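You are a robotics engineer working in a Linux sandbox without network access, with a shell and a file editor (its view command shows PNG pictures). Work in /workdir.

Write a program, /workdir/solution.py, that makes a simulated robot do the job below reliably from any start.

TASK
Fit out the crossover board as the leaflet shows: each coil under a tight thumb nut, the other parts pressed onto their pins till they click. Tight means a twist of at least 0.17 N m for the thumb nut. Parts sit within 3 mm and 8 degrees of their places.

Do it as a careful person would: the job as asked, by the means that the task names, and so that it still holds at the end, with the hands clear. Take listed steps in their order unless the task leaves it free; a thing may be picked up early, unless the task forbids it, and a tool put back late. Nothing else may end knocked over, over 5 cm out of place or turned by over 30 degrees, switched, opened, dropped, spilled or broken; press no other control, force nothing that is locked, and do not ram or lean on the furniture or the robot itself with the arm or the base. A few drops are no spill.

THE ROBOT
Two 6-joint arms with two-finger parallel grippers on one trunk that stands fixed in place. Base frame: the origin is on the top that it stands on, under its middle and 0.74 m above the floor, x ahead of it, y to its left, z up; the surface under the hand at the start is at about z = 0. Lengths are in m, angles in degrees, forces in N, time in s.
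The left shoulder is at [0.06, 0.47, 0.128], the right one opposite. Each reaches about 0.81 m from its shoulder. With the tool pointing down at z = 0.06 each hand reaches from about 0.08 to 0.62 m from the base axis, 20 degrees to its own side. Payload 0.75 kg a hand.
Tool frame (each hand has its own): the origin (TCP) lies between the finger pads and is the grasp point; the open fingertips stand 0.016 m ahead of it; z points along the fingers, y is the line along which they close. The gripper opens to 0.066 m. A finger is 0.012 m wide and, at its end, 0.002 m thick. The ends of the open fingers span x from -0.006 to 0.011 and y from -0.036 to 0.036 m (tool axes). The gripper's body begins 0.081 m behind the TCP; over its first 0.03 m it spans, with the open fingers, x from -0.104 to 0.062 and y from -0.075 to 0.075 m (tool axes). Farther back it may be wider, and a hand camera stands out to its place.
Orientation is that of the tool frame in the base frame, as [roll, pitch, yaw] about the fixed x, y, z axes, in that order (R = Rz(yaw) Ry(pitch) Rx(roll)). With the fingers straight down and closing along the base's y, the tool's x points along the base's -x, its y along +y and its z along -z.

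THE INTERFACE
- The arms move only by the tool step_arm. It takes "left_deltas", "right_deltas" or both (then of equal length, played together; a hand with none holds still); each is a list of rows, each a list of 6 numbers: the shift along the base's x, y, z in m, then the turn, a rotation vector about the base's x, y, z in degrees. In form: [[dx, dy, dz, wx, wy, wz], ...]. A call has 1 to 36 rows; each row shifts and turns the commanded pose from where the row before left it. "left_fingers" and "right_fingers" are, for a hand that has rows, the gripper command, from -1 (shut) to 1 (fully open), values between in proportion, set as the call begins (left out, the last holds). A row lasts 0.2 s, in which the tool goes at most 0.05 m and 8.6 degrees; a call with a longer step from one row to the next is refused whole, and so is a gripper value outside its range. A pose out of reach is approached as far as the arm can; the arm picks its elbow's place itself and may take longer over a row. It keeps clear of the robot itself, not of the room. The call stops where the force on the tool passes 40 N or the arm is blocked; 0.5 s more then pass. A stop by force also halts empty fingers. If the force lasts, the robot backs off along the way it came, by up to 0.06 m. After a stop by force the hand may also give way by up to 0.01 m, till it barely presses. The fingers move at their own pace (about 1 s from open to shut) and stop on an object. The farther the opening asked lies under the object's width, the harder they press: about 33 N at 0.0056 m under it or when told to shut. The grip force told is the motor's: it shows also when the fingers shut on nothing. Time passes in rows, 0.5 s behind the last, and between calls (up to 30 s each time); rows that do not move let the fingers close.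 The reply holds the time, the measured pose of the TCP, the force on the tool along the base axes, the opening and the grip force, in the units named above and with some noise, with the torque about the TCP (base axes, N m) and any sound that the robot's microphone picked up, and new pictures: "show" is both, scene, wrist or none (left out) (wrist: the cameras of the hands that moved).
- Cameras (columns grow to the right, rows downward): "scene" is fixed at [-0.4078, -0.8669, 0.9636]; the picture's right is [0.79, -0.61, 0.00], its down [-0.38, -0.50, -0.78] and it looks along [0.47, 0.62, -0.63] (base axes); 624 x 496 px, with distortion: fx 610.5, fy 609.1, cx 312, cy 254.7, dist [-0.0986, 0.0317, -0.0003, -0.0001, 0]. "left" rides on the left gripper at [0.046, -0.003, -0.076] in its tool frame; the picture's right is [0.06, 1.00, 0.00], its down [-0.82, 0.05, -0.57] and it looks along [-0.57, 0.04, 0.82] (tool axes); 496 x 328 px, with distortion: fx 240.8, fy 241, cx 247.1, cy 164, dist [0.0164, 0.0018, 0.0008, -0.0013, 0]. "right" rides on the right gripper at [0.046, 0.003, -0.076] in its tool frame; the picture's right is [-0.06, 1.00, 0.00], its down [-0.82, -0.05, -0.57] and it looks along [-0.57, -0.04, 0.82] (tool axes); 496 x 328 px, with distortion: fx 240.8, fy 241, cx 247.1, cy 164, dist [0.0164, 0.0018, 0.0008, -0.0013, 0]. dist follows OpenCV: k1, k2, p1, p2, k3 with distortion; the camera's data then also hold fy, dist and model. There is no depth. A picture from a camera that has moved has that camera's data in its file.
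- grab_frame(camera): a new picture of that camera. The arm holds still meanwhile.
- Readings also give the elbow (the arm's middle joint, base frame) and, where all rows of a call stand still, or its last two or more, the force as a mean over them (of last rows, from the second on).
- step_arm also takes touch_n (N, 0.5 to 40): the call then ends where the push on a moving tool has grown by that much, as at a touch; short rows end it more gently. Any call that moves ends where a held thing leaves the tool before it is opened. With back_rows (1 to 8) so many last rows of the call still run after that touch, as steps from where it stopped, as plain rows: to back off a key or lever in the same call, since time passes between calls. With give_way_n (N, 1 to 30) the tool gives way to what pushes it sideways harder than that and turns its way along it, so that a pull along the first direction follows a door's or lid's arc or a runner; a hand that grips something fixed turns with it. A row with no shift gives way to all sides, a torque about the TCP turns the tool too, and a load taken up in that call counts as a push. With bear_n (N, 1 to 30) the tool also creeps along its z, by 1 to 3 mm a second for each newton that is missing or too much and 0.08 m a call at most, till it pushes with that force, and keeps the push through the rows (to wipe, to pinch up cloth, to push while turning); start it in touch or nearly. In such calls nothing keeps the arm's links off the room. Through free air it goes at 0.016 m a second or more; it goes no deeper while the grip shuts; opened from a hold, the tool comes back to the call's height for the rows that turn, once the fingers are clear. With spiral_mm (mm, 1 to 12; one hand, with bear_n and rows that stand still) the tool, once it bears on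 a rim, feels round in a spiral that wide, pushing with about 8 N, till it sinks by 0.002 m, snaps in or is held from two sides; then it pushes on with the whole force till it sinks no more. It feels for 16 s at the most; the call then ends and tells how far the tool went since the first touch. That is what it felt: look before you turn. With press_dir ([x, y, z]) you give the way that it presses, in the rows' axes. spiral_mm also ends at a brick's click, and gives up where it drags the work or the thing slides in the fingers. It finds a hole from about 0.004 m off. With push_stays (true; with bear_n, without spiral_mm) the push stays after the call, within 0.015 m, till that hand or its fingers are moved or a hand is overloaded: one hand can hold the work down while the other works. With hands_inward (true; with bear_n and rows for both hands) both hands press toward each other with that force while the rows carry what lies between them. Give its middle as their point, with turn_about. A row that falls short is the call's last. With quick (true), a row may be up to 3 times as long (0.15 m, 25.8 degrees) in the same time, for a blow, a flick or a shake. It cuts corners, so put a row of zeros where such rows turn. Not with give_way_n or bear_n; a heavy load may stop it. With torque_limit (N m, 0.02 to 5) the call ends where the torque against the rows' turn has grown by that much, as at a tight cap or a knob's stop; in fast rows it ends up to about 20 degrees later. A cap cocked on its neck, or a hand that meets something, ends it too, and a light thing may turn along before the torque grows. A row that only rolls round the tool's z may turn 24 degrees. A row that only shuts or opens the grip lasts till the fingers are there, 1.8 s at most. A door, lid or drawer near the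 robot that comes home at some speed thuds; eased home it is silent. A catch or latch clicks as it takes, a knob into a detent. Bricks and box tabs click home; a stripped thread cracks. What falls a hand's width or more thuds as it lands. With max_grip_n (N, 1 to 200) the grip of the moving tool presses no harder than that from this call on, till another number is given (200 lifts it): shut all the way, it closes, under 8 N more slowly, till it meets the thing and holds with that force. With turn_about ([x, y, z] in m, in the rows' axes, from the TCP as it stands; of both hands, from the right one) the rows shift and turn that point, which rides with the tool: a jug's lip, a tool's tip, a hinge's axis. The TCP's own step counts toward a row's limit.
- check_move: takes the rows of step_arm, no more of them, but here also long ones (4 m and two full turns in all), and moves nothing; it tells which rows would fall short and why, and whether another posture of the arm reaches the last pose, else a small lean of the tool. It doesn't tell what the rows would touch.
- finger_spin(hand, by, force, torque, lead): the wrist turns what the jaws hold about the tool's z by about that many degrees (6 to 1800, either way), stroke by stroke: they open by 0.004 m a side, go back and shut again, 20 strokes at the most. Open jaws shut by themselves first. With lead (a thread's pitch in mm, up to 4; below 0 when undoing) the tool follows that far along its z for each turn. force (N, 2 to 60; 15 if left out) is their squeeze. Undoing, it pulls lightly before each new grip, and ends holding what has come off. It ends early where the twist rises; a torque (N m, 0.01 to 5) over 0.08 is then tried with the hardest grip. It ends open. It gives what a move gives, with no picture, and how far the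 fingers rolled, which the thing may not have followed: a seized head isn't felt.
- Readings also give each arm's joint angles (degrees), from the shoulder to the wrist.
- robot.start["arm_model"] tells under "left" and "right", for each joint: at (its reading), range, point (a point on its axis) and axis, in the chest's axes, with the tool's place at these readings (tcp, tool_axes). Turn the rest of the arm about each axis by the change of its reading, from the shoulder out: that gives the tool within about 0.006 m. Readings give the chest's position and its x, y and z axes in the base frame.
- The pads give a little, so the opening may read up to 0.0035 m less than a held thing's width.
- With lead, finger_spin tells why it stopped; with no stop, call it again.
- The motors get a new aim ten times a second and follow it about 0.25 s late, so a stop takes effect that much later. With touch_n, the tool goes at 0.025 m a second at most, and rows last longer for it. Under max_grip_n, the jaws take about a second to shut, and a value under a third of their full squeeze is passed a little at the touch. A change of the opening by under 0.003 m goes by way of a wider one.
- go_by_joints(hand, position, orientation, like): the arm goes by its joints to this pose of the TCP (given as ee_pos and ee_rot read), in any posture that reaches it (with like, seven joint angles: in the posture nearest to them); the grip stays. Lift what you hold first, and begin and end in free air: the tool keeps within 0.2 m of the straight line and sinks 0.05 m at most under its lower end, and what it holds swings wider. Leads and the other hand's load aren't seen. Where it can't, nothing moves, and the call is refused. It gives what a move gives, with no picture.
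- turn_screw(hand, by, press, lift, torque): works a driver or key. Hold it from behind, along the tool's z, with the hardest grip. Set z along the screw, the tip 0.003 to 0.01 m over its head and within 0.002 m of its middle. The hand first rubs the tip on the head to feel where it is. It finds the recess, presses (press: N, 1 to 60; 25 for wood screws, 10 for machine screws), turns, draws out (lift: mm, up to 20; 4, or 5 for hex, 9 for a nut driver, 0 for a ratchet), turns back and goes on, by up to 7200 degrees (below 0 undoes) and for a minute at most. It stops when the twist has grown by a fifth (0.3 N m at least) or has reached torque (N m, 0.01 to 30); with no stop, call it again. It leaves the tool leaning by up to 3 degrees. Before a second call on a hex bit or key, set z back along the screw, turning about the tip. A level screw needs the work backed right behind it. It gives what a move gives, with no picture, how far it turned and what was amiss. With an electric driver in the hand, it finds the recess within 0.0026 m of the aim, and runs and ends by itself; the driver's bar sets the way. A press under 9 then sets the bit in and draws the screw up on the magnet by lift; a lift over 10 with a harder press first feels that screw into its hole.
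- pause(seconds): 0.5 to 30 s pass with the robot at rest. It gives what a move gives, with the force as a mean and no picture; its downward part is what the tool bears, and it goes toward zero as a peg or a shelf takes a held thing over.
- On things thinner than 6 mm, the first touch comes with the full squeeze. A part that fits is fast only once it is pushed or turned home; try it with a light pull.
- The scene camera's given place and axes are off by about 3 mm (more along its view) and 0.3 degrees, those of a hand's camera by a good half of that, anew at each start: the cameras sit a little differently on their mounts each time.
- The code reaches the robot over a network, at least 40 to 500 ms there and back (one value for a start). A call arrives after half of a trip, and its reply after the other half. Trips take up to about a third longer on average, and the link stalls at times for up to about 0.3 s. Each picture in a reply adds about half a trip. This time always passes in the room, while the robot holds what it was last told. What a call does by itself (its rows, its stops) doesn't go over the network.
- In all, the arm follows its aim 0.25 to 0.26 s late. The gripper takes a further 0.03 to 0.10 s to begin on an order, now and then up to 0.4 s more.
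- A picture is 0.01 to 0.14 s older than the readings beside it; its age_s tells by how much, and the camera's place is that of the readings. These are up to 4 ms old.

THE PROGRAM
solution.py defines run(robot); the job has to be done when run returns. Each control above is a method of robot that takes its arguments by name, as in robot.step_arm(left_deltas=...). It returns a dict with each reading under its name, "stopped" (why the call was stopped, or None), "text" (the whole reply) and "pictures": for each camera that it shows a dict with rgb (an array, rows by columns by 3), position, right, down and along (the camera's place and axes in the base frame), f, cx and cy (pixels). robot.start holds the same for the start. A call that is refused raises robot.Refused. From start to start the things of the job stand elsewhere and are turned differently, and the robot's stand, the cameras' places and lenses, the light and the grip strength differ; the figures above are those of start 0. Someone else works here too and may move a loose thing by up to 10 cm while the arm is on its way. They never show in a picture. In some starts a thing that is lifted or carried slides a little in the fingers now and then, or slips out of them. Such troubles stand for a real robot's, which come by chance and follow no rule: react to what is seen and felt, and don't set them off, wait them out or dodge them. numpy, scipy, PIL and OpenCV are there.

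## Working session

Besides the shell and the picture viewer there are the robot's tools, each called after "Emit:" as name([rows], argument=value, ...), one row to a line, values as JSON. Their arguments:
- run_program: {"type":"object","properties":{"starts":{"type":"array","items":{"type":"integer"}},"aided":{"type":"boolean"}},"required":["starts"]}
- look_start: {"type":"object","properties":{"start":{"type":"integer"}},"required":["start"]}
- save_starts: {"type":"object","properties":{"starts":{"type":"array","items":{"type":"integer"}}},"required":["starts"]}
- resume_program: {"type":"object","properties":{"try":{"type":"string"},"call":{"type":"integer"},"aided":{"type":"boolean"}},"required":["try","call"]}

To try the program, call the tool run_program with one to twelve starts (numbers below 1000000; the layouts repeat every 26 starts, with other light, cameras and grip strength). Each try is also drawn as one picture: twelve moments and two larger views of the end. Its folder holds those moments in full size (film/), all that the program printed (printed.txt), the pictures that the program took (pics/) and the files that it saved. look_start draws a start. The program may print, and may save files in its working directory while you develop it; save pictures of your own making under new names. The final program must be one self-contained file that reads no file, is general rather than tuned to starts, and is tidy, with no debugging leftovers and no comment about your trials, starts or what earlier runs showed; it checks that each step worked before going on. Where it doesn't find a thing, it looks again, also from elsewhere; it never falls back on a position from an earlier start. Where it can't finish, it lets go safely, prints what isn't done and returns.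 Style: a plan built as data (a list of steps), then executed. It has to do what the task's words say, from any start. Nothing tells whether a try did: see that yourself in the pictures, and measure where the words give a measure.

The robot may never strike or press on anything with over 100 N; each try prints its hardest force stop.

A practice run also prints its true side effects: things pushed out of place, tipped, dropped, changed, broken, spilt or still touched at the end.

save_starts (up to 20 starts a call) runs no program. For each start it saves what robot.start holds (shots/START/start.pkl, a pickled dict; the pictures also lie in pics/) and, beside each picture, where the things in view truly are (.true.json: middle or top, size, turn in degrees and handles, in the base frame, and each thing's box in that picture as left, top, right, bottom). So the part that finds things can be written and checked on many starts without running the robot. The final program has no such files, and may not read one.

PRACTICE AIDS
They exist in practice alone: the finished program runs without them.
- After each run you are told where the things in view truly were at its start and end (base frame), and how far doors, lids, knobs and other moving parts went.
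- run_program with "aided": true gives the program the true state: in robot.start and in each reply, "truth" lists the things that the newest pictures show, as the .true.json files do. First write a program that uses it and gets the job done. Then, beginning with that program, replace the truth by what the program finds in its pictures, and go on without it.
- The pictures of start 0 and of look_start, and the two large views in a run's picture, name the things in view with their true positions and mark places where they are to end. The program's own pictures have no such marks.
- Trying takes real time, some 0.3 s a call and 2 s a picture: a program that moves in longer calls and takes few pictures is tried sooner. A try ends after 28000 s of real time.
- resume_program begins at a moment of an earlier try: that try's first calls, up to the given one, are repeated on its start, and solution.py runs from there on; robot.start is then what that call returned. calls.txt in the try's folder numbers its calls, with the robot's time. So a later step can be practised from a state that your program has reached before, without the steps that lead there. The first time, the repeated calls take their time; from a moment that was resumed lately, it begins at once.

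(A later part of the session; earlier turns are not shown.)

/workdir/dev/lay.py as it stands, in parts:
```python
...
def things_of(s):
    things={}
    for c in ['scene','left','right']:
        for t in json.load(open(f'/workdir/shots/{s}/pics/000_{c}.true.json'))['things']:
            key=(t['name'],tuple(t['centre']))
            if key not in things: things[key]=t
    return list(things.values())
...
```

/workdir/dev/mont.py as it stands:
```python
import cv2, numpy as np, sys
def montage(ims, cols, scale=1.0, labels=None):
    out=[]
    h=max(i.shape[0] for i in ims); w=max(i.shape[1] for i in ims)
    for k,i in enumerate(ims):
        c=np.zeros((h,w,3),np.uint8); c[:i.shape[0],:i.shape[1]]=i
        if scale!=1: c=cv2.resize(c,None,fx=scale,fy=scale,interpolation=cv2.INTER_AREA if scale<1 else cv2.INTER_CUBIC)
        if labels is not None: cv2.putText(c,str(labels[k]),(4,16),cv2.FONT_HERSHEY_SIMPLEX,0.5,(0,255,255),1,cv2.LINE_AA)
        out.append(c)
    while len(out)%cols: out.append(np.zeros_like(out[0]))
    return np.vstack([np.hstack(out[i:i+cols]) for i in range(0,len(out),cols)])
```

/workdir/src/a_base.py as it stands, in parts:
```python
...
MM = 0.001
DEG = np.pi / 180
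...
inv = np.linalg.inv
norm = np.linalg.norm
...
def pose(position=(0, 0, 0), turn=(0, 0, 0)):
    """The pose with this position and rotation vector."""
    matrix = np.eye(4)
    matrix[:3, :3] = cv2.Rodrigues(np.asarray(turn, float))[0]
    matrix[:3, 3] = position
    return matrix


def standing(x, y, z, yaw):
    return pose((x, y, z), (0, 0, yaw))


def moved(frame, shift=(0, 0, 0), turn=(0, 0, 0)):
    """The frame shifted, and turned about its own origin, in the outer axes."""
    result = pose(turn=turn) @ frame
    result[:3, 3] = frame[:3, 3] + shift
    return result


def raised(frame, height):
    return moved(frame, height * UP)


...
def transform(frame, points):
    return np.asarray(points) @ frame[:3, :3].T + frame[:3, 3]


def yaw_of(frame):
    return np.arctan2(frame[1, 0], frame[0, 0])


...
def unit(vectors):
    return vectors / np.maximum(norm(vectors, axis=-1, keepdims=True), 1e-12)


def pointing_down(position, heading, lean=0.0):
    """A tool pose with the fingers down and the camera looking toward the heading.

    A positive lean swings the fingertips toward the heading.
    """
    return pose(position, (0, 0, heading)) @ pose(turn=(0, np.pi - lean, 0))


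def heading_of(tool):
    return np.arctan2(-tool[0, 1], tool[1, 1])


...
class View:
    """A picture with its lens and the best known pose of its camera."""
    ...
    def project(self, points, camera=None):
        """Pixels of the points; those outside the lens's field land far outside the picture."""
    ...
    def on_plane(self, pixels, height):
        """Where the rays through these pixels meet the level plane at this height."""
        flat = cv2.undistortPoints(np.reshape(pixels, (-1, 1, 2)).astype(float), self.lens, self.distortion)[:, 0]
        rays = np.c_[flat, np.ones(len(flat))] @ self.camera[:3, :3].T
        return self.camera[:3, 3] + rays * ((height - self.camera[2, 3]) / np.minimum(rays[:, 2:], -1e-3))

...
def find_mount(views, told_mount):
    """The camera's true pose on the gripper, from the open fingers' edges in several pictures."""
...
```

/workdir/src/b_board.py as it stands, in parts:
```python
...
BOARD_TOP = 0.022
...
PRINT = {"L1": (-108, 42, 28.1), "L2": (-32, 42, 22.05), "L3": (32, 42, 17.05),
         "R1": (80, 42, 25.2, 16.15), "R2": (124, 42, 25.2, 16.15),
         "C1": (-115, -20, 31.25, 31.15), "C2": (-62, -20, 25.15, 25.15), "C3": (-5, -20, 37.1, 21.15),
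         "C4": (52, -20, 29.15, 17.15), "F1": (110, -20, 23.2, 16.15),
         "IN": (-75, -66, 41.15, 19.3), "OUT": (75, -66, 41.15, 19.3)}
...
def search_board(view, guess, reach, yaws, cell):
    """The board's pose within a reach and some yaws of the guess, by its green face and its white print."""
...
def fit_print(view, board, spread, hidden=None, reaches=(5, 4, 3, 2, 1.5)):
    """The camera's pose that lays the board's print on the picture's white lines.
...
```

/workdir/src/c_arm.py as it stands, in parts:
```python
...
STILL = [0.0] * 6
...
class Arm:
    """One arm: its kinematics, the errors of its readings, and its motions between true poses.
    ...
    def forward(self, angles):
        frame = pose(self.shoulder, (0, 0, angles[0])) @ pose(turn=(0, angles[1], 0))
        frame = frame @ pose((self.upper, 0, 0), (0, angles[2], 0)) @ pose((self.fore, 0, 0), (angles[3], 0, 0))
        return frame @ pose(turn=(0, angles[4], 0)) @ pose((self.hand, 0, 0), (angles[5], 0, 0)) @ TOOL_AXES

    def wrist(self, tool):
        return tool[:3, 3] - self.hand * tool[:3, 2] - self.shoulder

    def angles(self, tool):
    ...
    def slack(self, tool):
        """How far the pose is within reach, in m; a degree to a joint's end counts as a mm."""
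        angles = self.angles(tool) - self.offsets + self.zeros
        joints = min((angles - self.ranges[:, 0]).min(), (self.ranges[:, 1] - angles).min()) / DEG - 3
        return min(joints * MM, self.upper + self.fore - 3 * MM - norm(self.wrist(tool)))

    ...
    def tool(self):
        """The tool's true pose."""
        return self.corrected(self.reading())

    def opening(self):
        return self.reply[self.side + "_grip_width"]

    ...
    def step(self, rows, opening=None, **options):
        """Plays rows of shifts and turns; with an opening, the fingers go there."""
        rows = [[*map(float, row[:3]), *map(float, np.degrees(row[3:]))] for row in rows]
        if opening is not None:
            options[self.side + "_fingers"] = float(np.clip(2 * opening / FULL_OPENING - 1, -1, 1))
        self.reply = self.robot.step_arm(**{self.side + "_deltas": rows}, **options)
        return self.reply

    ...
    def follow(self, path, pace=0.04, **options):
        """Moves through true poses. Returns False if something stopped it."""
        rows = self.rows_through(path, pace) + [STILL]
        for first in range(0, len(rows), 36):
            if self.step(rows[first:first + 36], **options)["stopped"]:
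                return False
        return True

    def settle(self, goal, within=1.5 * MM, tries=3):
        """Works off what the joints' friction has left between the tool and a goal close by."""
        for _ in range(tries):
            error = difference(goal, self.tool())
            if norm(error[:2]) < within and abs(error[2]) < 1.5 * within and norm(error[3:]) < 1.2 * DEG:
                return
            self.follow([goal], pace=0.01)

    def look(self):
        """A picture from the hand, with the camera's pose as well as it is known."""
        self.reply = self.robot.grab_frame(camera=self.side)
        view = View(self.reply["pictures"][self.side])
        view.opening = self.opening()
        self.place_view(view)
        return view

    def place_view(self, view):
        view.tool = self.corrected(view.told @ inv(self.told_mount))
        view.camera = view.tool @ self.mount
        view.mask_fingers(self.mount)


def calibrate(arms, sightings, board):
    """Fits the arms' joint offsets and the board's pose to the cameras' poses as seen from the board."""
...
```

View /workdir/v/a.png

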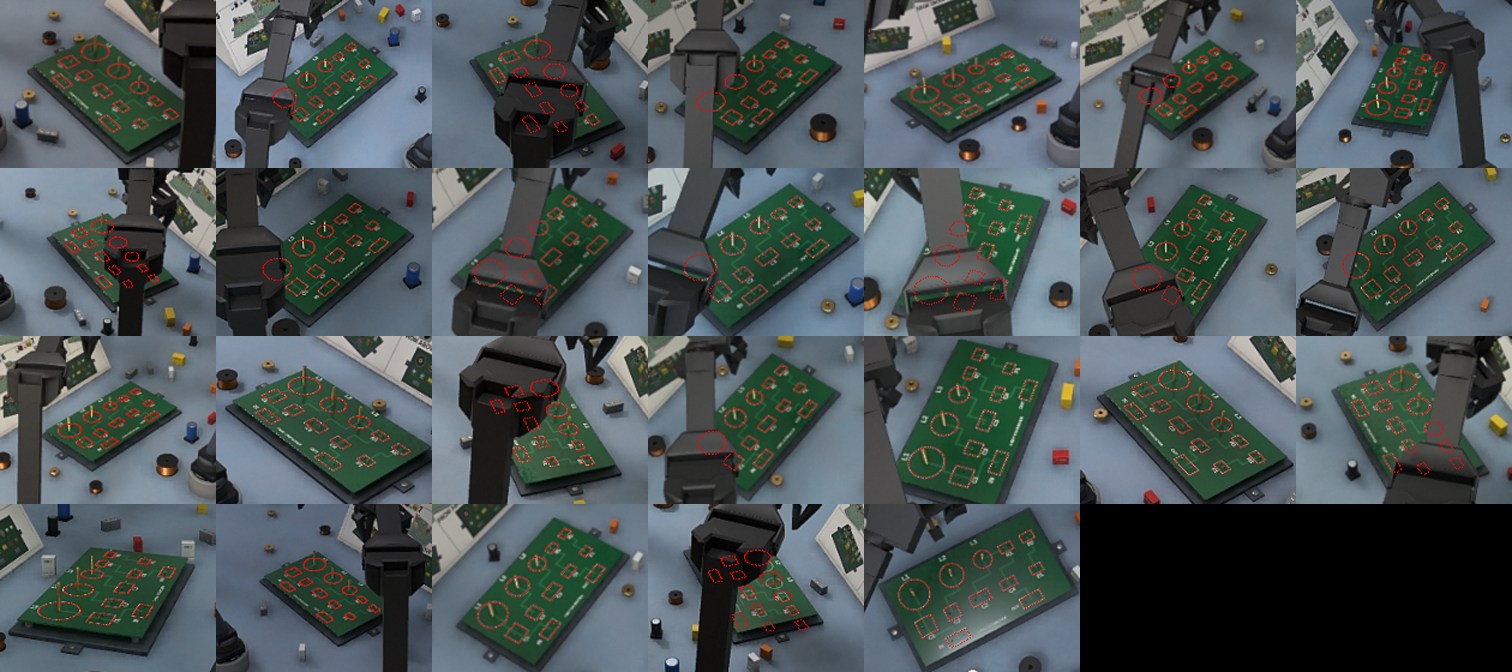

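```bash
cd /workdir; cat > dev/x_common.py <<'E'

import sys,pickle
np.set_printoptions(suppress=True,linewidth=170,precision=2)
LOG=[]
def extra(r): return [l for l in r['text'].split('\n') if not l.startswith(('left_','right_','chest','clock','left joints','right joints'))]
def say(a,tag):
    r=a.reply; t=a.tool()
    print(tag,r['clock'],(t[:3,3]*1000).round(1),'tilt',(np.degrees(t[:2,2])).round(1),'hd',round(heading_of(t)/DEG,1),'F',r.get(a.side+'_mean force',r[a.side+'_contact_force']),'w',a.opening(),r[a.side+'_grip_force'],r['stopped'] or '',extra(r) or '',flush=True)
def snap(a,tag,**kw):
    v=a.look(); LOG.append(dict(tag=tag,side=a.side,r=a.reply,camera=v.camera,tool=v.tool,mount=a.mount,**kw)); return v
def travel(a,goal,z=0.11,**kw):
    t=a.tool(); s=t.copy(); s[2,3]=max(z,t[2,3]); g=goal.copy(); g[2,3]=max(z,goal[2,3])
    q0,q1=a.angles(s),a.angles(g); path=[s]
    for f in np.linspace(0,1,9)[1:]:
        T=a.forward(q0+f*(q1-q0)); T[:3,3]=s[:3,3]+f*(g[:3,3]-s[:3,3]); path.append(T)
    return a.follow(path+[goal],**kw)
def park(a): travel(a,pointing_down((0.28,a.shoulder[1]*0.85,0.16),0))
def in_reach(a,T):
    while a.slack(T)<0.01 and norm(a.wrist(T))>0.4: T=moved(T,-0.01*unit(a.wrist(T)*[1,1,0]))
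    return T
def xcal(robot):
    arms=[Arm(robot,h) for h in ('left','right')]
    v=View(robot.start['pictures']['scene'])
    B=search_board(v,standing(0.3,0,BOARD_TOP,-90*DEG),0.2,np.arange(-30,31,3)*DEG,0.003)
    S=[]
    for a,o,s in ((arms[0],arms[1],1),(arms[1],arms[0],-1)):
        park(o); views=[]
        for x,y,z,h,l in ((0.0,0.06,0.14,0,-10),(-0.02,0.12,0.13,-70,0),(0.01,0.0,0.10,-90,0),(-0.03,0.05,0.10,50,0)):
            travel(a,in_reach(a,pointing_down((B[0,3]+x,B[1,3]+s*y,z),h*s*DEG,l*DEG))); views.append(snap(a,'cal'))
        a.mount=find_mount(views,a.told_mount)
        for w in views:
            a.place_view(w)
            b=search_board(w,B,0.04,np.arange(-12,12.1,1.5)*DEG,0.0015)
            c,n,cov=fit_print(w,b,np.array([0.02]*3+[0.1]*3),reaches=(7,6,5,4,3,2,1.5))
            print(a.side,'cal',n,np.sqrt(cov.diagonal())*1000)
            if n>80: S.append((a,w,inv(b)@c))
    B,res=calibrate(arms,S,B); print('board',B[:3,3],yaw_of(B)/DEG,res,[a.offsets/DEG for a in arms],[(a.mount-a.told_mount)[:3,3]*1000 for a in arms])
    return arms,B
def best_heading(a,p,hs): return max(hs,key=lambda h:-abs(a.angles(pointing_down(p,h))[5]))
def xpick(a,t,hd,depth,px=0.003):
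    c=np.array(t['centre']); top=t['size'][2]
    G=pointing_down((c[0],c[1],top-depth+0.017),hd)@pose((-px,0,0))
    travel(a,raised(G,0.04),opening=min(0.066,t['size'][1]+0.025)); a.settle(raised(G,0.04)); snap(a,'pre '+t['name'],t=t)
    a.follow([G],pace=0.015); a.settle(G); say(a,'at'); snap(a,'at '+t['name'],t=t)
    a.step([STILL],opening=0); say(a,'shut')
    held=inv(a.tool())@standing(c[0],c[1],0,hd+90*DEG); held[1,3]=0
    snap(a,'shut '+t['name'],held=held)
    a.follow([raised(a.tool(),0.06)],pace=0.02); say(a,'lift'); snap(a,'lift '+t['name'],held=held)
    return G,pose((px,0,top-depth+0.017))@inv(pointing_down((0,0,0),0))
def finish(so): pickle.dump(LOG,open('log.pkl','wb')); sys.stdout.close(); sys.stdout=so
E
cat src/a_base.py src/b_board.py src/c_arm.py dev/x_common.py - > solution.py <<'E'
def run(robot):
    so=sys.stdout; sys.stdout=open('out.txt','w')
    T=robot.start['truth']; get=lambda n,k=0:[t for t in T if t['name']==n][k]
    (L,R),B=xcal(robot); LOG.append(dict(tag='board',B=B))
    def put(a,t,name,hd,z0,n,**kw):
        top=t['size'][2]; p=transform(B,[PRINT[name][0]*MM,PRINT[name][1]*MM,0])
        G=pointing_down(p+[0,0,z0+hz],hd)@pose((-px,0,0))
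        travel(a,raised(G,0.015),z=0.13); a.settle(G,0.001,4); say(a,'hover'); snap(a,'hover '+t['name'],place=name)
        a.step([STILL]*4,bear_n=n,**kw); say(a,'pressed'); print('   bottom over board',a.tool()[2,3]-hz-BOARD_TOP); snap(a,'pressed '+t['name'],place=name)
    def release(a,t):
        a.step([STILL],opening=t['size'][1]+0.012); say(a,'open'); a.follow([raised(a.tool(),0.05)],pace=0.02); snap(a,'left '+t['name'])
    for name,pl,depth in (('black capacitor','C2',0.018),('yellow capacitor','C3',0.016),('cement resistor','R1',0.018)):
        t=get(name); px=0.003; hz=t['size'][2]-depth+0.017
        hd=best_heading(R,t['centre'],[t['yaw']*DEG,t['yaw']*DEG+np.pi])
        xpick(R,t,hd,depth,px)
        if name!='cement resistor':
            travel(R,pointing_down((0.24,-0.05,0.17),90*DEG,0)); R.follow([pointing_down((0.24,-0.05,0.17),90*DEG,80*DEG)])
            travel(L,pointing_down((0.24,0.05,0.16),-90*DEG,0)); L.follow([pointing_down((0.24,0.05,0.16),-90*DEG,80*DEG)]); snap(L,'under '+name)
            L.follow([pointing_down((0.24,0.12,0.16),-90*DEG,0)]); park(L); R.follow([pointing_down((0.24,-0.05,0.17),90*DEG,0)])
        put(R,t,pl,90*DEG,0.010,25,spiral_mm=4); release(R,t)
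    park(R)
    t=get('medium coil'); px=0.003; depth=0.017; hz=t['size'][2]-depth+0.017
    xpick(L,t,-30*DEG,depth,px); put(L,t,'L2',-60*DEG,0.045,8,spiral_mm=4); release(L,t)
    t=get('thumb nut',1); px=0.001; depth=0.010; hz=t['size'][2]-depth+0.017
    xpick(L,t,-30*DEG,depth,px)
    travel(R,pointing_down((0.24,-0.05,0.16),90*DEG,0)); R.follow([pointing_down((0.24,-0.05,0.16),90*DEG,80*DEG)])
    travel(L,pointing_down((0.24,0.04,0.17),-90*DEG,0)); L.follow([pointing_down((0.24,0.04,0.17),-90*DEG,80*DEG)]); snap(R,'under nut')
    R.follow([pointing_down((0.24,-0.12,0.16),90*DEG,0)]); park(R); L.follow([pointing_down((0.24,0.05,0.17),-90*DEG,0)])
    put(L,t,'L2',-60*DEG,0.045,6,spiral_mm=4)
    for i in range(3):
        L.reply=robot.finger_spin(hand='left',by=1800,force=15,torque=0.25,lead=1.0); say(L,'spun'); snap(L,'spun')
    L.follow([raised(L.tool(),0.05)],pace=0.02); snap(L,'left nut')
    finish(so)
E
```

```text
(no output)
```

Emit:
run_program(starts=[2], aided=true)

```text
start 2: the program crashed; ended at 7 s after 3 calls; force stops 0; side effects: none; picture: runs/008_start2/film.png
truly, at the start (base frame, m): large coil middle [0.464, 0.031, 0.014], turned 85.0 degrees; medium coil middle [0.429, 0.286, 0.011], turned -11.0 degrees; small coil middle [0.225, 0.309, 0.008], turned 136.0 degrees; thumb nut middle [0.444, 0.446, 0.007], turned 132.0 degrees; thumb nut middle [0.361, 0.23, 0.007], turned -90.0 degrees; thumb nut middle [0.453, 0.126, 0.007], turned 62.0 degrees; blue capacitor middle [0.505, -0.381, 0.024], turned -35.0 degrees; black capacitor middle [0.42, -0.25, 0.018], turned 55.0 degrees; yellow capacitor middle [0.347, -0.28, 0.014], turned -61.0 degrees; red capacitor middle [0.366, -0.209, 0.012], turned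 -164.0 degrees; tweeter fuse middle [0.54, -0.267, 0.012], turned 1.0 degrees; cement resistor middle [0.493, -0.102, 0.017], turned -149.0 degrees; cement resistor middle [0.498, -0.143, 0.017], turned -168.0 degrees; terminal strip middle [0.305, -0.403, 0.01], turned 2.0 degrees; terminal strip middle [0.206, -0.493, 0.01], turned -32.0 degrees; leaflet middle [0.627, 0.02, 0.133], turned -89.0 degrees
truly, at the end (base frame, m): large coil middle [0.464, 0.031, 0.014], turned 85.0 degrees; medium coil middle [0.429, 0.286, 0.011], turned -11.0 degrees; small coil middle [0.225, 0.309, 0.008], turned 136.0 degrees; thumb nut middle [0.444, 0.446, 0.007], turned 132.0 degrees; thumb nut middle [0.361, 0.23, 0.007], turned -90.0 degrees; thumb nut middle [0.453, 0.126, 0.007], turned 62.0 degrees; blue capacitor middle [0.505, -0.381, 0.024], turned -35.0 degrees; yellow capacitor middle [0.347, -0.28, 0.014], turned -61.0 degrees; red capacitor middle [0.366, -0.209, 0.012], turned -164.0 degrees; tweeter fuse middle [0.54, -0.267, 0.012], turned 1.0 degrees; cement resistor middle [0.493, -0.102, 0.017], turned -149.0 degrees; cement resistor middle [0.498, -0.143, 0.017], turned -168.0 degrees; terminal strip middle [0.305, -0.403, 0.01], turned 2.0 degrees; terminal strip middle [0.206, -0.493, 0.01], turned -32.0 degrees; leaflet middle [0.627, 0.02, 0.133], turned -89.0 degrees
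Traceback (most recent call last):
  File "solution.py", line 482, in run
    (L,R),B=xcal(robot); LOG.append(dict(tag='board',B=B))
            ~~~~^^^^^^^
  File "solution.py", line 457, in xcal
    travel(a,in_reach(a,pointing_down((B[0,3]+x,B[1,3]+s*y,z),h*s*DEG,l*DEG))); views.append(snap(a,'cal'))
                                                                                             ~~~~^^^^^^^^^
  File "solution.py", line 438, in snap
    v=a.look(); LOG.append(dict(tag=tag,side=a.side,r=a.reply,camera=v.camera,tool=v.tool,mount=a.mount,**kw)); return v
  File "solution.py", line 402, in look
    view.opening = self.opening()
                   ~~~~~~~~~~~~^^
  File "solution.py", line 359, in opening
    return self.reply[self.side + "_grip_width"]
           ~~~~~~~~~~^^^^^^^^^^^^^^^^^^^^^^^^^^^
KeyError: 'left_grip_width'
```

```bash
cd /workdir; cut -c1-420 $(ls -d runs/*_start2 | tail -1)/out.txt
```

```text
(no output)
```

```bash
cd /workdir; python3 - <<'E'
for f in ('src/c_arm.py','solution.py'):
    s=open(f).read()
    s=s.replace('''        self.reply = self.robot.grab_frame(camera=self.side)
        view = View(self.reply["pictures"][self.side])
''','''        view = View(self.robot.grab_frame(camera=self.side)["pictures"][self.side])
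''')
    open(f,'w').write(s)
for f in ('dev/x_common.py','solution.py'):
    s=open(f).read()
    s=s.replace("r=a.reply,camera=v.camera","r=a.reply,rgb=v.rgb.astype(np.uint8),told=v.told,opening=v.opening,camera=v.camera")
    open(f,'w').write(s)
E
```

```text
(no output)
```

Emit:
run_program(starts=[2], aided=true)

```text
start 2: the program ran to its end; ended at 432 s after 150 calls; force stops 0; side effects: none; picture: runs/009_start2/film.png
truly, at the start (base frame, m): large coil middle [0.464, 0.031, 0.014], turned 85.0 degrees; medium coil middle [0.429, 0.286, 0.011], turned -11.0 degrees; small coil middle [0.225, 0.309, 0.008], turned 136.0 degrees; thumb nut middle [0.444, 0.446, 0.007], turned 132.0 degrees; thumb nut middle [0.361, 0.23, 0.007], turned -90.0 degrees; thumb nut middle [0.453, 0.126, 0.007], turned 62.0 degrees; blue capacitor middle [0.505, -0.381, 0.024], turned -35.0 degrees; black capacitor middle [0.42, -0.25, 0.018], turned 55.0 degrees; yellow capacitor middle [0.347, -0.28, 0.014], turned -61.0 degrees; red capacitor middle [0.366, -0.209, 0.012], turned -164.0 degrees; tweeter fuse middle [0.54, -0.267, 0.012], turned 1.0 degrees; cement resistor middle [0.493, -0.102, 0.017], turned -149.0 degrees; cement resistor middle [0.498, -0.143, 0.017], turned -168.0 degrees; terminal strip middle [0.305, -0.403, 0.01], turned 2.0 degrees; terminal strip middle [0.206, -0.493, 0.01], turned -32.0 degrees; leaflet middle [0.627, 0.02, 0.133], turned -89.0 degrees
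truly, at the end (base frame, m): large coil middle [0.464, 0.031, 0.014], turned 85.0 degrees; medium coil middle [0.361, 0.031, 0.033], turned -43.0 degrees; small coil middle [0.225, 0.309, 0.008], turned 136.0 degrees; thumb nut middle [0.444, 0.446, 0.007], turned 132.0 degrees; thumb nut middle [0.362, 0.032, 0.056], turned 0.0 degrees; thumb nut middle [0.453, 0.126, 0.007], turned 62.0 degrees; blue capacitor middle [0.505, -0.381, 0.024], turned -35.0 degrees; black capacitor middle [0.3, 0.062, 0.04], turned 88.0 degrees; yellow capacitor middle [0.3, 0.005, 0.036], turned -90.0 degrees; red capacitor middle [0.366, -0.209, 0.012], turned -164.0 degrees; tweeter fuse middle [0.54, -0.267, 0.012], turned 1.0 degrees; cement resistor middle [0.362, -0.08, 0.039], turned -90.0 degrees; terminal strip middle [0.305, -0.403, 0.01], turned 2.0 degrees; terminal strip middle [0.206, -0.493, 0.01], turned -32.0 degrees; leaflet middle [0.627, 0.02, 0.133], turned -89.0 degrees
```

```bash
cd /workdir; cut -c1-420 $(ls -d runs/*_start2 | tail -1)/out.txt
```

```text
left cal 390 [1.16 0.56 0.32 2.48 5.48 0.73]
left cal 548 [0.53 0.27 0.39 1.63 2.68 0.72]
left cal 321 [0.67 0.44 0.38 2.82 3.83 1.06]
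left cal 351 [0.45 0.37 0.24 2.11 2.82 0.99]
right cal 372 [0.97 0.43 0.29 1.89 4.72 0.7 ]
right cal 547 [0.6  0.25 0.38 1.4  2.88 0.79]
right cal 332 [0.69 0.39 0.44 2.64 3.82 1.17]
right cal 275 [0.5  0.44 0.27 2.49 3.13 1.2 ]
board [0.32 0.   0.02] -89.93707618833498 0.323742002655512 [array([ 0.73, -0.03,  0.04, -1.05,  0.76,  2.88]), array([-0.64, -0.32,  0.19,  2.15, -0.39, -1.45])] [array([ 0.54,  1.27, -1.68]), array([ 0.99,  1.96, -1.77])]
at 64.2 [ 421.7 -248.5   34.4] tilt [-0.1  0.1] hd 55.0 F [1.9, 1.2, 4.0] w 0.0469 0.2  
shut 66.3 [ 421.5 -248.6   33.9] tilt [-0.2 -0. ] hd 55.1 F [2.15, 1.62, 4.51] w 0.0186 25.9  
lift 68.7 [ 417.9 -250.7   80.7] tilt [-1.7 -0.9] hd 55.2 F [-0.1, -0.1, -5.9] w 0.0186 26.3  
hover 103.6 [301.3  65.4  69.7] tilt [0.1 0.2] hd 89.6 F [6.5, 14.4, -2.0] w 0.0186 26.0  ['heard: pop']
pressed 111.9 [300.5  63.5  56. ] tilt [0.7 3.8] hd 89.7 F [4.64, 11.18, 9.25] w 0.0186 26.0 stopped in row 4 (right hand): it sank and bears again, or is held from two sides; the commanded pose is now the measured one ['the right tool went since the first touch: [-0.0016, -0.0041, -0.0065]', 'heard: snap', 'stopped in row 4 (right hand): it sank and bears again, or is held from two sides; the commanded pose is now t
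   bottom over board -0.0010162601836507593
open 114.1 [300.7  63.4  56. ] tilt [0.8 3.7] hd 89.6 F [3.07, 6.08, 0.95] w 0.0334 0.2  
at 125.8 [ 345.9 -278.3   30. ] tilt [-0.2 -0. ] hd 118.9 F [0.8, 1.2, 4.3] w 0.0425 0.0  
shut 127.8 [ 345.1 -278.4   29.1] tilt [-0.2 -0. ] hd 118.8 F [2.03, 1.34, 4.95] w 0.0168 26.3  
lift 130.2 [ 340.1 -280.9   79.9] tilt [-1.4 -0.9] hd 119.1 F [0.0, -1.1, -7.0] w 0.0168 26.1  
hover 161.4 [300.3   9.3  61.4] tilt [0.  0.2] hd 89.8 F [2.3, 1.9, 4.5] w 0.0168 25.6  
pressed 168.4 [300.5   6.9  51.7] tilt [0.5 0.7] hd 89.7 F [1.67, 3.7, 11.01] w 0.0168 26.5 stopped in row 4 (right hand): it sank and bears again, or is held from two sides; the commanded pose is now the measured one ['the right tool went since the first touch: [-0.0002, -0.0023, -0.0058]', 'heard: snap', 'stopped in row 4 (right hand): it sank and bears again, or is held from two sides; the commanded pose is now th
   bottom over board 0.0006596961311681922
open 170.2 [300.7   7.2  51.6] tilt [0.7 0.8] hd 89.8 F [2.28, 4.39, 1.24] w 0.0301 0.0  
at 181.8 [ 495.5 -101.4   32.7] tilt [0.1 0. ] hd 30.8 F [12.3, 10.2, 1.7] w 0.0377 0.0  
shut 183.8 [ 495.5 -101.2   30.4] tilt [0.1 0.2] hd 30.7 F [13.87, 11.89, 0.6] w 0.0118 26.1  
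lift 186.2 [ 495.9 -100.6   87.2] tilt [-0.2 -0.1] hd 31.1 F [-7.2, -6.3, -5.1] w 0.0118 25.4  
hover 195.8 [361.8 -76.1  63.9] tilt [-0.2 -0.4] hd 89.8 F [-6.8, -9.6, -1.8] w 0.0118 26.3  
pressed 205.9 [362.6 -78.7  51.9] tilt [0.3 1.2] hd 90.4 F [0.86, 1.85, 10.65] w 0.0118 25.8 stopped in row 4 (right hand): it sank and bears again, or is held from two sides; the commanded pose is now the measured one ['the right tool went since the first touch: [-0.0014, -0.005, -0.0057]', 'heard: snap', 'stopped in row 4 (right hand): it sank and bears again, or is held from two sides; the commanded pose is now th
   bottom over board -0.0031334785233251353
open 209.1 [362.3 -78.5  51.9] tilt [0.2 1.3] hd 90.4 F [1.62, 2.31, 0.43] w 0.025 0.1  
at 226.6 [431. 284.  21.] tilt [ 0.1 -0.1] hd -30.1 F [-1.3, 0.7, 2.0] w 0.066 0.1  
shut 229.2 [430.8 284.3  20.3] tilt [-0.  -0.1] hd -30.1 F [-2.16, 0.46, 1.86] w 0.0385 25.4  
lift 231.6 [428.3 285.7  66.9] tilt [-1.8  0.8] hd -30.1 F [1.1, -1.0, -7.6] w 0.0385 25.6  
hover 240.8 [363.4  30.3  88.1] tilt [-0.   0.3] hd -59.6 F [-7.6, 10.7, -3.6] w 0.0385 25.6  
pressed 262.1 [364.5  29.4  41.4] tilt [ 1.4 -1.2] hd -58.3 F [-0.37, 0.37, 8.63] w 0.0381 24.6  ['the left tool went since the first touch: [-0.0005, 0.0013, -0.0018]']
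   bottom over board -0.002561366028640169
open 264.8 [364.2  29.9  41.5] tilt [ 1.3 -1.1] hd -58.4 F [-4.37, 7.0, -1.66] w 0.0525 0.1  
at 274.3 [361.7 229.7  21.4] tilt [-0.  0.] hd -30.0 F [1.3, -1.0, 3.9] w 0.0502 0.1  
shut 276.3 [361.7 229.6  21.2] tilt [-0.2 -0.2] hd -29.9 F [0.3, -0.54, 5.05] w 0.0241 25.8  
lift 278.8 [359.2 232.2  67.5] tilt [-1.5  0.9] hd -30.0 F [0.3, -1.0, -7.0] w 0.0241 26.1  
hover 309.8 [363.6  31.7  86.4] tilt [0.2 0.1] hd -60.0 F [0.8, -0.5, 3.9] w 0.0241 26.0  
pressed 326.6 [364.8  29.   68.8] tilt [ 1.  -1.2] hd -60.2 F [-1.02, 0.63, 8.74] w 0.0241 25.8 stopped in row 4 (left hand): it sank and bears again, or is held from two sides; the commanded pose is now the measured one ['the left tool went since the first touch: [0.0014, -0.0025, -0.0037]', 'stopped in row 4 (left hand): it sank and bears again, or is held from two sides; the commanded pose is now the measured one'
   bottom over board 0.026771024642994475
spun 356.6 [359.2  37.1  64. ] tilt [ 0.8 -0.1] hd 126.6 F [0.6, -2.1, 0.5] w 0.0241 15.6 the arm has no room for the strokes ['fingers rolled: 153.0', 'strokes: 5', 'stopped: the arm has no room for the strokes']
spun 401.5 [366.4  25.8  54.9] tilt [ 1.3 -0.1] hd 126.4 F [3.1, -3.6, -0.4] w 0.0363 14.8 the arm has no room for the strokes ['fingers rolled: 124.0', 'strokes: 5', 'stopped: the arm has no room for the strokes']
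spun 429.1 [366.7  25.5  55.7] tilt [2.3 0.2] hd 125.9 F [4.9, -5.1, 2.2] w 0.0356 14.1 the arm has no room for the strokes ['fingers rolled: 15.0', 'strokes: 3', 'stopped: the arm has no room for the strokes']
```

```bash
cd /workdir; python3 - <<'E'
import sys,glob,pickle; sys.path.insert(0,'dev')
from mont import *
L=pickle.load(open('runs/009_start2/log.pkl','rb'))
ims=[];lab=[]
for e in L:
    t=e['tag']
    if t.startswith(('under','hover','spun','pressed thumb','left nut')):
        im=e['rgb'][:,:,::-1]; im=(255*(im/255.)**0.7).astype(np.uint8)
        ims.append(im[:250]); lab.append(t)
    if t in('spun','pressed thumb nut'): print(e['r']['left_joint angles'],e['r']['left_wrist_torque'],[l for l in e['r']['text'].split('\n') if 'allow' in l])
cv2.imwrite('v/a.png',montage(ims[:12],3,1.2,lab))
E
```

```text
[56.1, 39.2, 0.0, 61.3, -1.2, 77.2, -2.0] [-0.29, -0.15, -0.01] ["left joints allow a turn about the tool's z of: [170.0, -170.0]"]
[56.3, 37.9, 0.0, 64.5, -1.7, 76.2, -174.8] [0.03, 0.3, 0.09] []
[56.5, 41.2, 0.0, 60.2, -2.1, 76.8, -174.8] [0.14, 0.22, 0.11] []
[56.9, 41.2, 0.0, 60.2, -3.1, 76.7, -174.8] [-0.17, 0.15, 0.11] []
```

View /workdir/v/a.png

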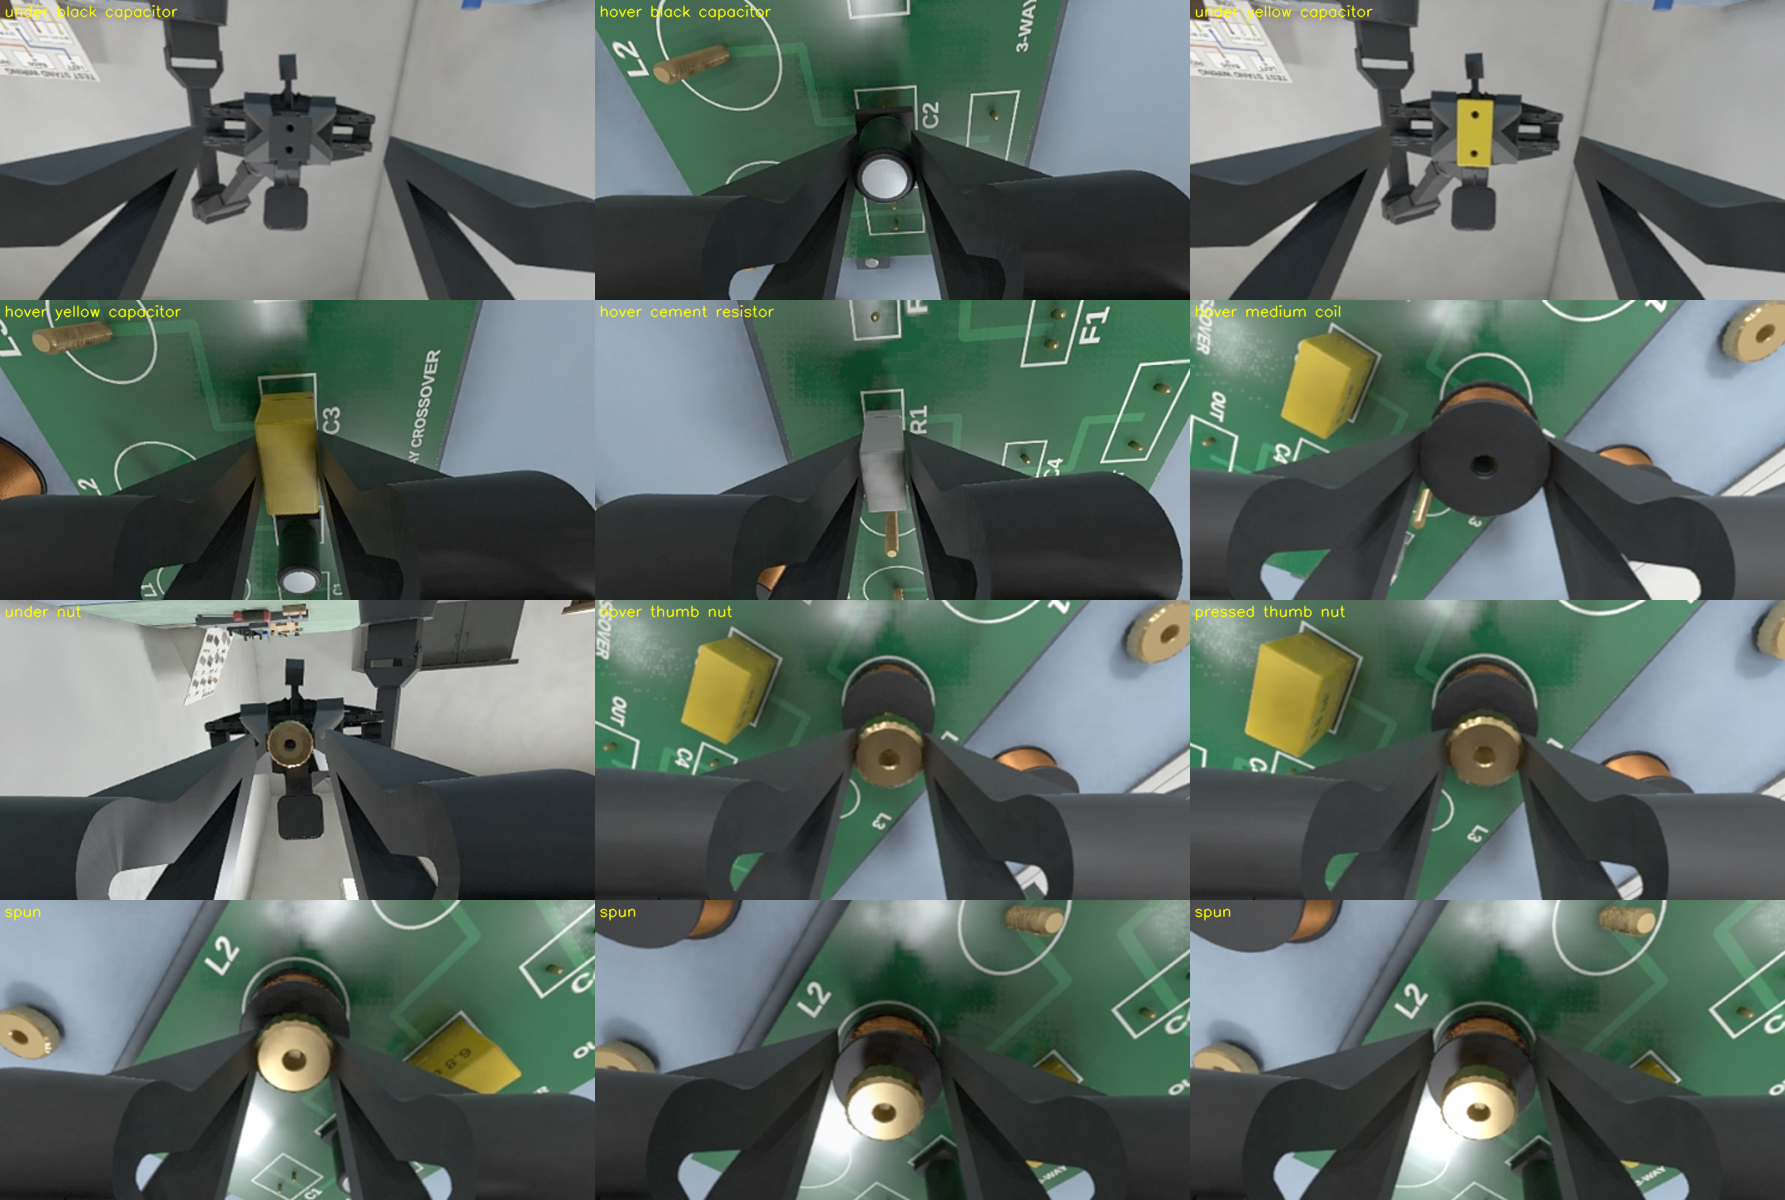

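```bash
cd /workdir; python3 - <<'E'
import sys,pickle
exec(open('src/a_base.py').read()+open('src/b_board.py').read())
np.set_printoptions(suppress=True,linewidth=170,precision=3)
sys.path.insert(0,'dev'); from mont import montage
from lay import things_of
V={s:View(pickle.load(open(f'shots/{s}/start.pkl','rb'))['pictures']['scene']) for s in range(26)}
def tri(obs):
    s=least_squares(lambda X:np.concatenate([V[k].project(X)-uv for k,uv in obs]),[0,0,0.2]); return s.x,abs(s.fun).max()
print('pole foot',tri([(0,(217,297)),(4,(382,325)),(3,(420,302)),(8,(428,300))]))
print('pole knee',tri([(0,(95,103)),(4,(474,122)),(3,(546,132)),(8,(562,150))]))
print('head',tri([(0,(112,30)),(4,(458,42)),(3,(533,58)),(8,(548,82))]))
print('table', V[1].on_plane([(70,313),(232,490),(537,243),(355,124)],0).round(3).tolist(),V[2].on_plane([(597,355),(73,160)],0).round(3).tolist(),V[6].on_plane([(37,410),(370,476),(410,180)],0).round(3).tolist())
ims=[]
for s in (4,21,6,8):
    v=V[s]; im=v.rgb.astype(np.uint8)[:,:,::-1].copy(); t=[t for t in things_of(s) if t['name']=='leaflet'][0]
    F=standing(*t['centre'][:2],0,t['yaw']*DEG)
    q=v.project(transform(F,[(-.21,-.0965,0),(.21,-.0965,0),(.21,.0965,.265),(-.21,.0965,.265)]))
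    cv2.polylines(im,[q.round().astype(np.int32)],True,(0,0,255))
    a=np.linspace(0,6.3,30)
    for c,r in (((0,0,0.0),0.05),((0,0,0.05),0.05),((0.06,0.47,0.0),0.11),((0.06,-0.47,0.0),0.11)):
        cv2.polylines(im,[v.project(np.c_[r*np.cos(a),r*np.sin(a),0*a]+c).round().astype(np.int32)],True,(0,255,255))
    ims.append(im)
cv2.imwrite('v/a.png',montage(ims,2,1.2))
E
```

```text
pole foot (array([ 0.002, -0.003,  0.091]), np.float64(2.5934676358938304))
pole knee (array([-0.157, -0.004,  0.574]), np.float64(1.997242803065859))
head (array([-0.11 , -0.003,  0.679]), np.float64(7.4339357817586915))
table [[0.739, 0.616, 0.0], [0.014, 0.599, 0.0], [-0.07, -0.595, 0.0], [0.735, -0.6, 0.0]] [[0.747, -0.606, 0.0], [-0.05, 0.609, 0.0]] [[0.74, 0.659, 0.0], [-0.074, 0.66, 0.0], [-0.05, -0.627, 0.0]]
```

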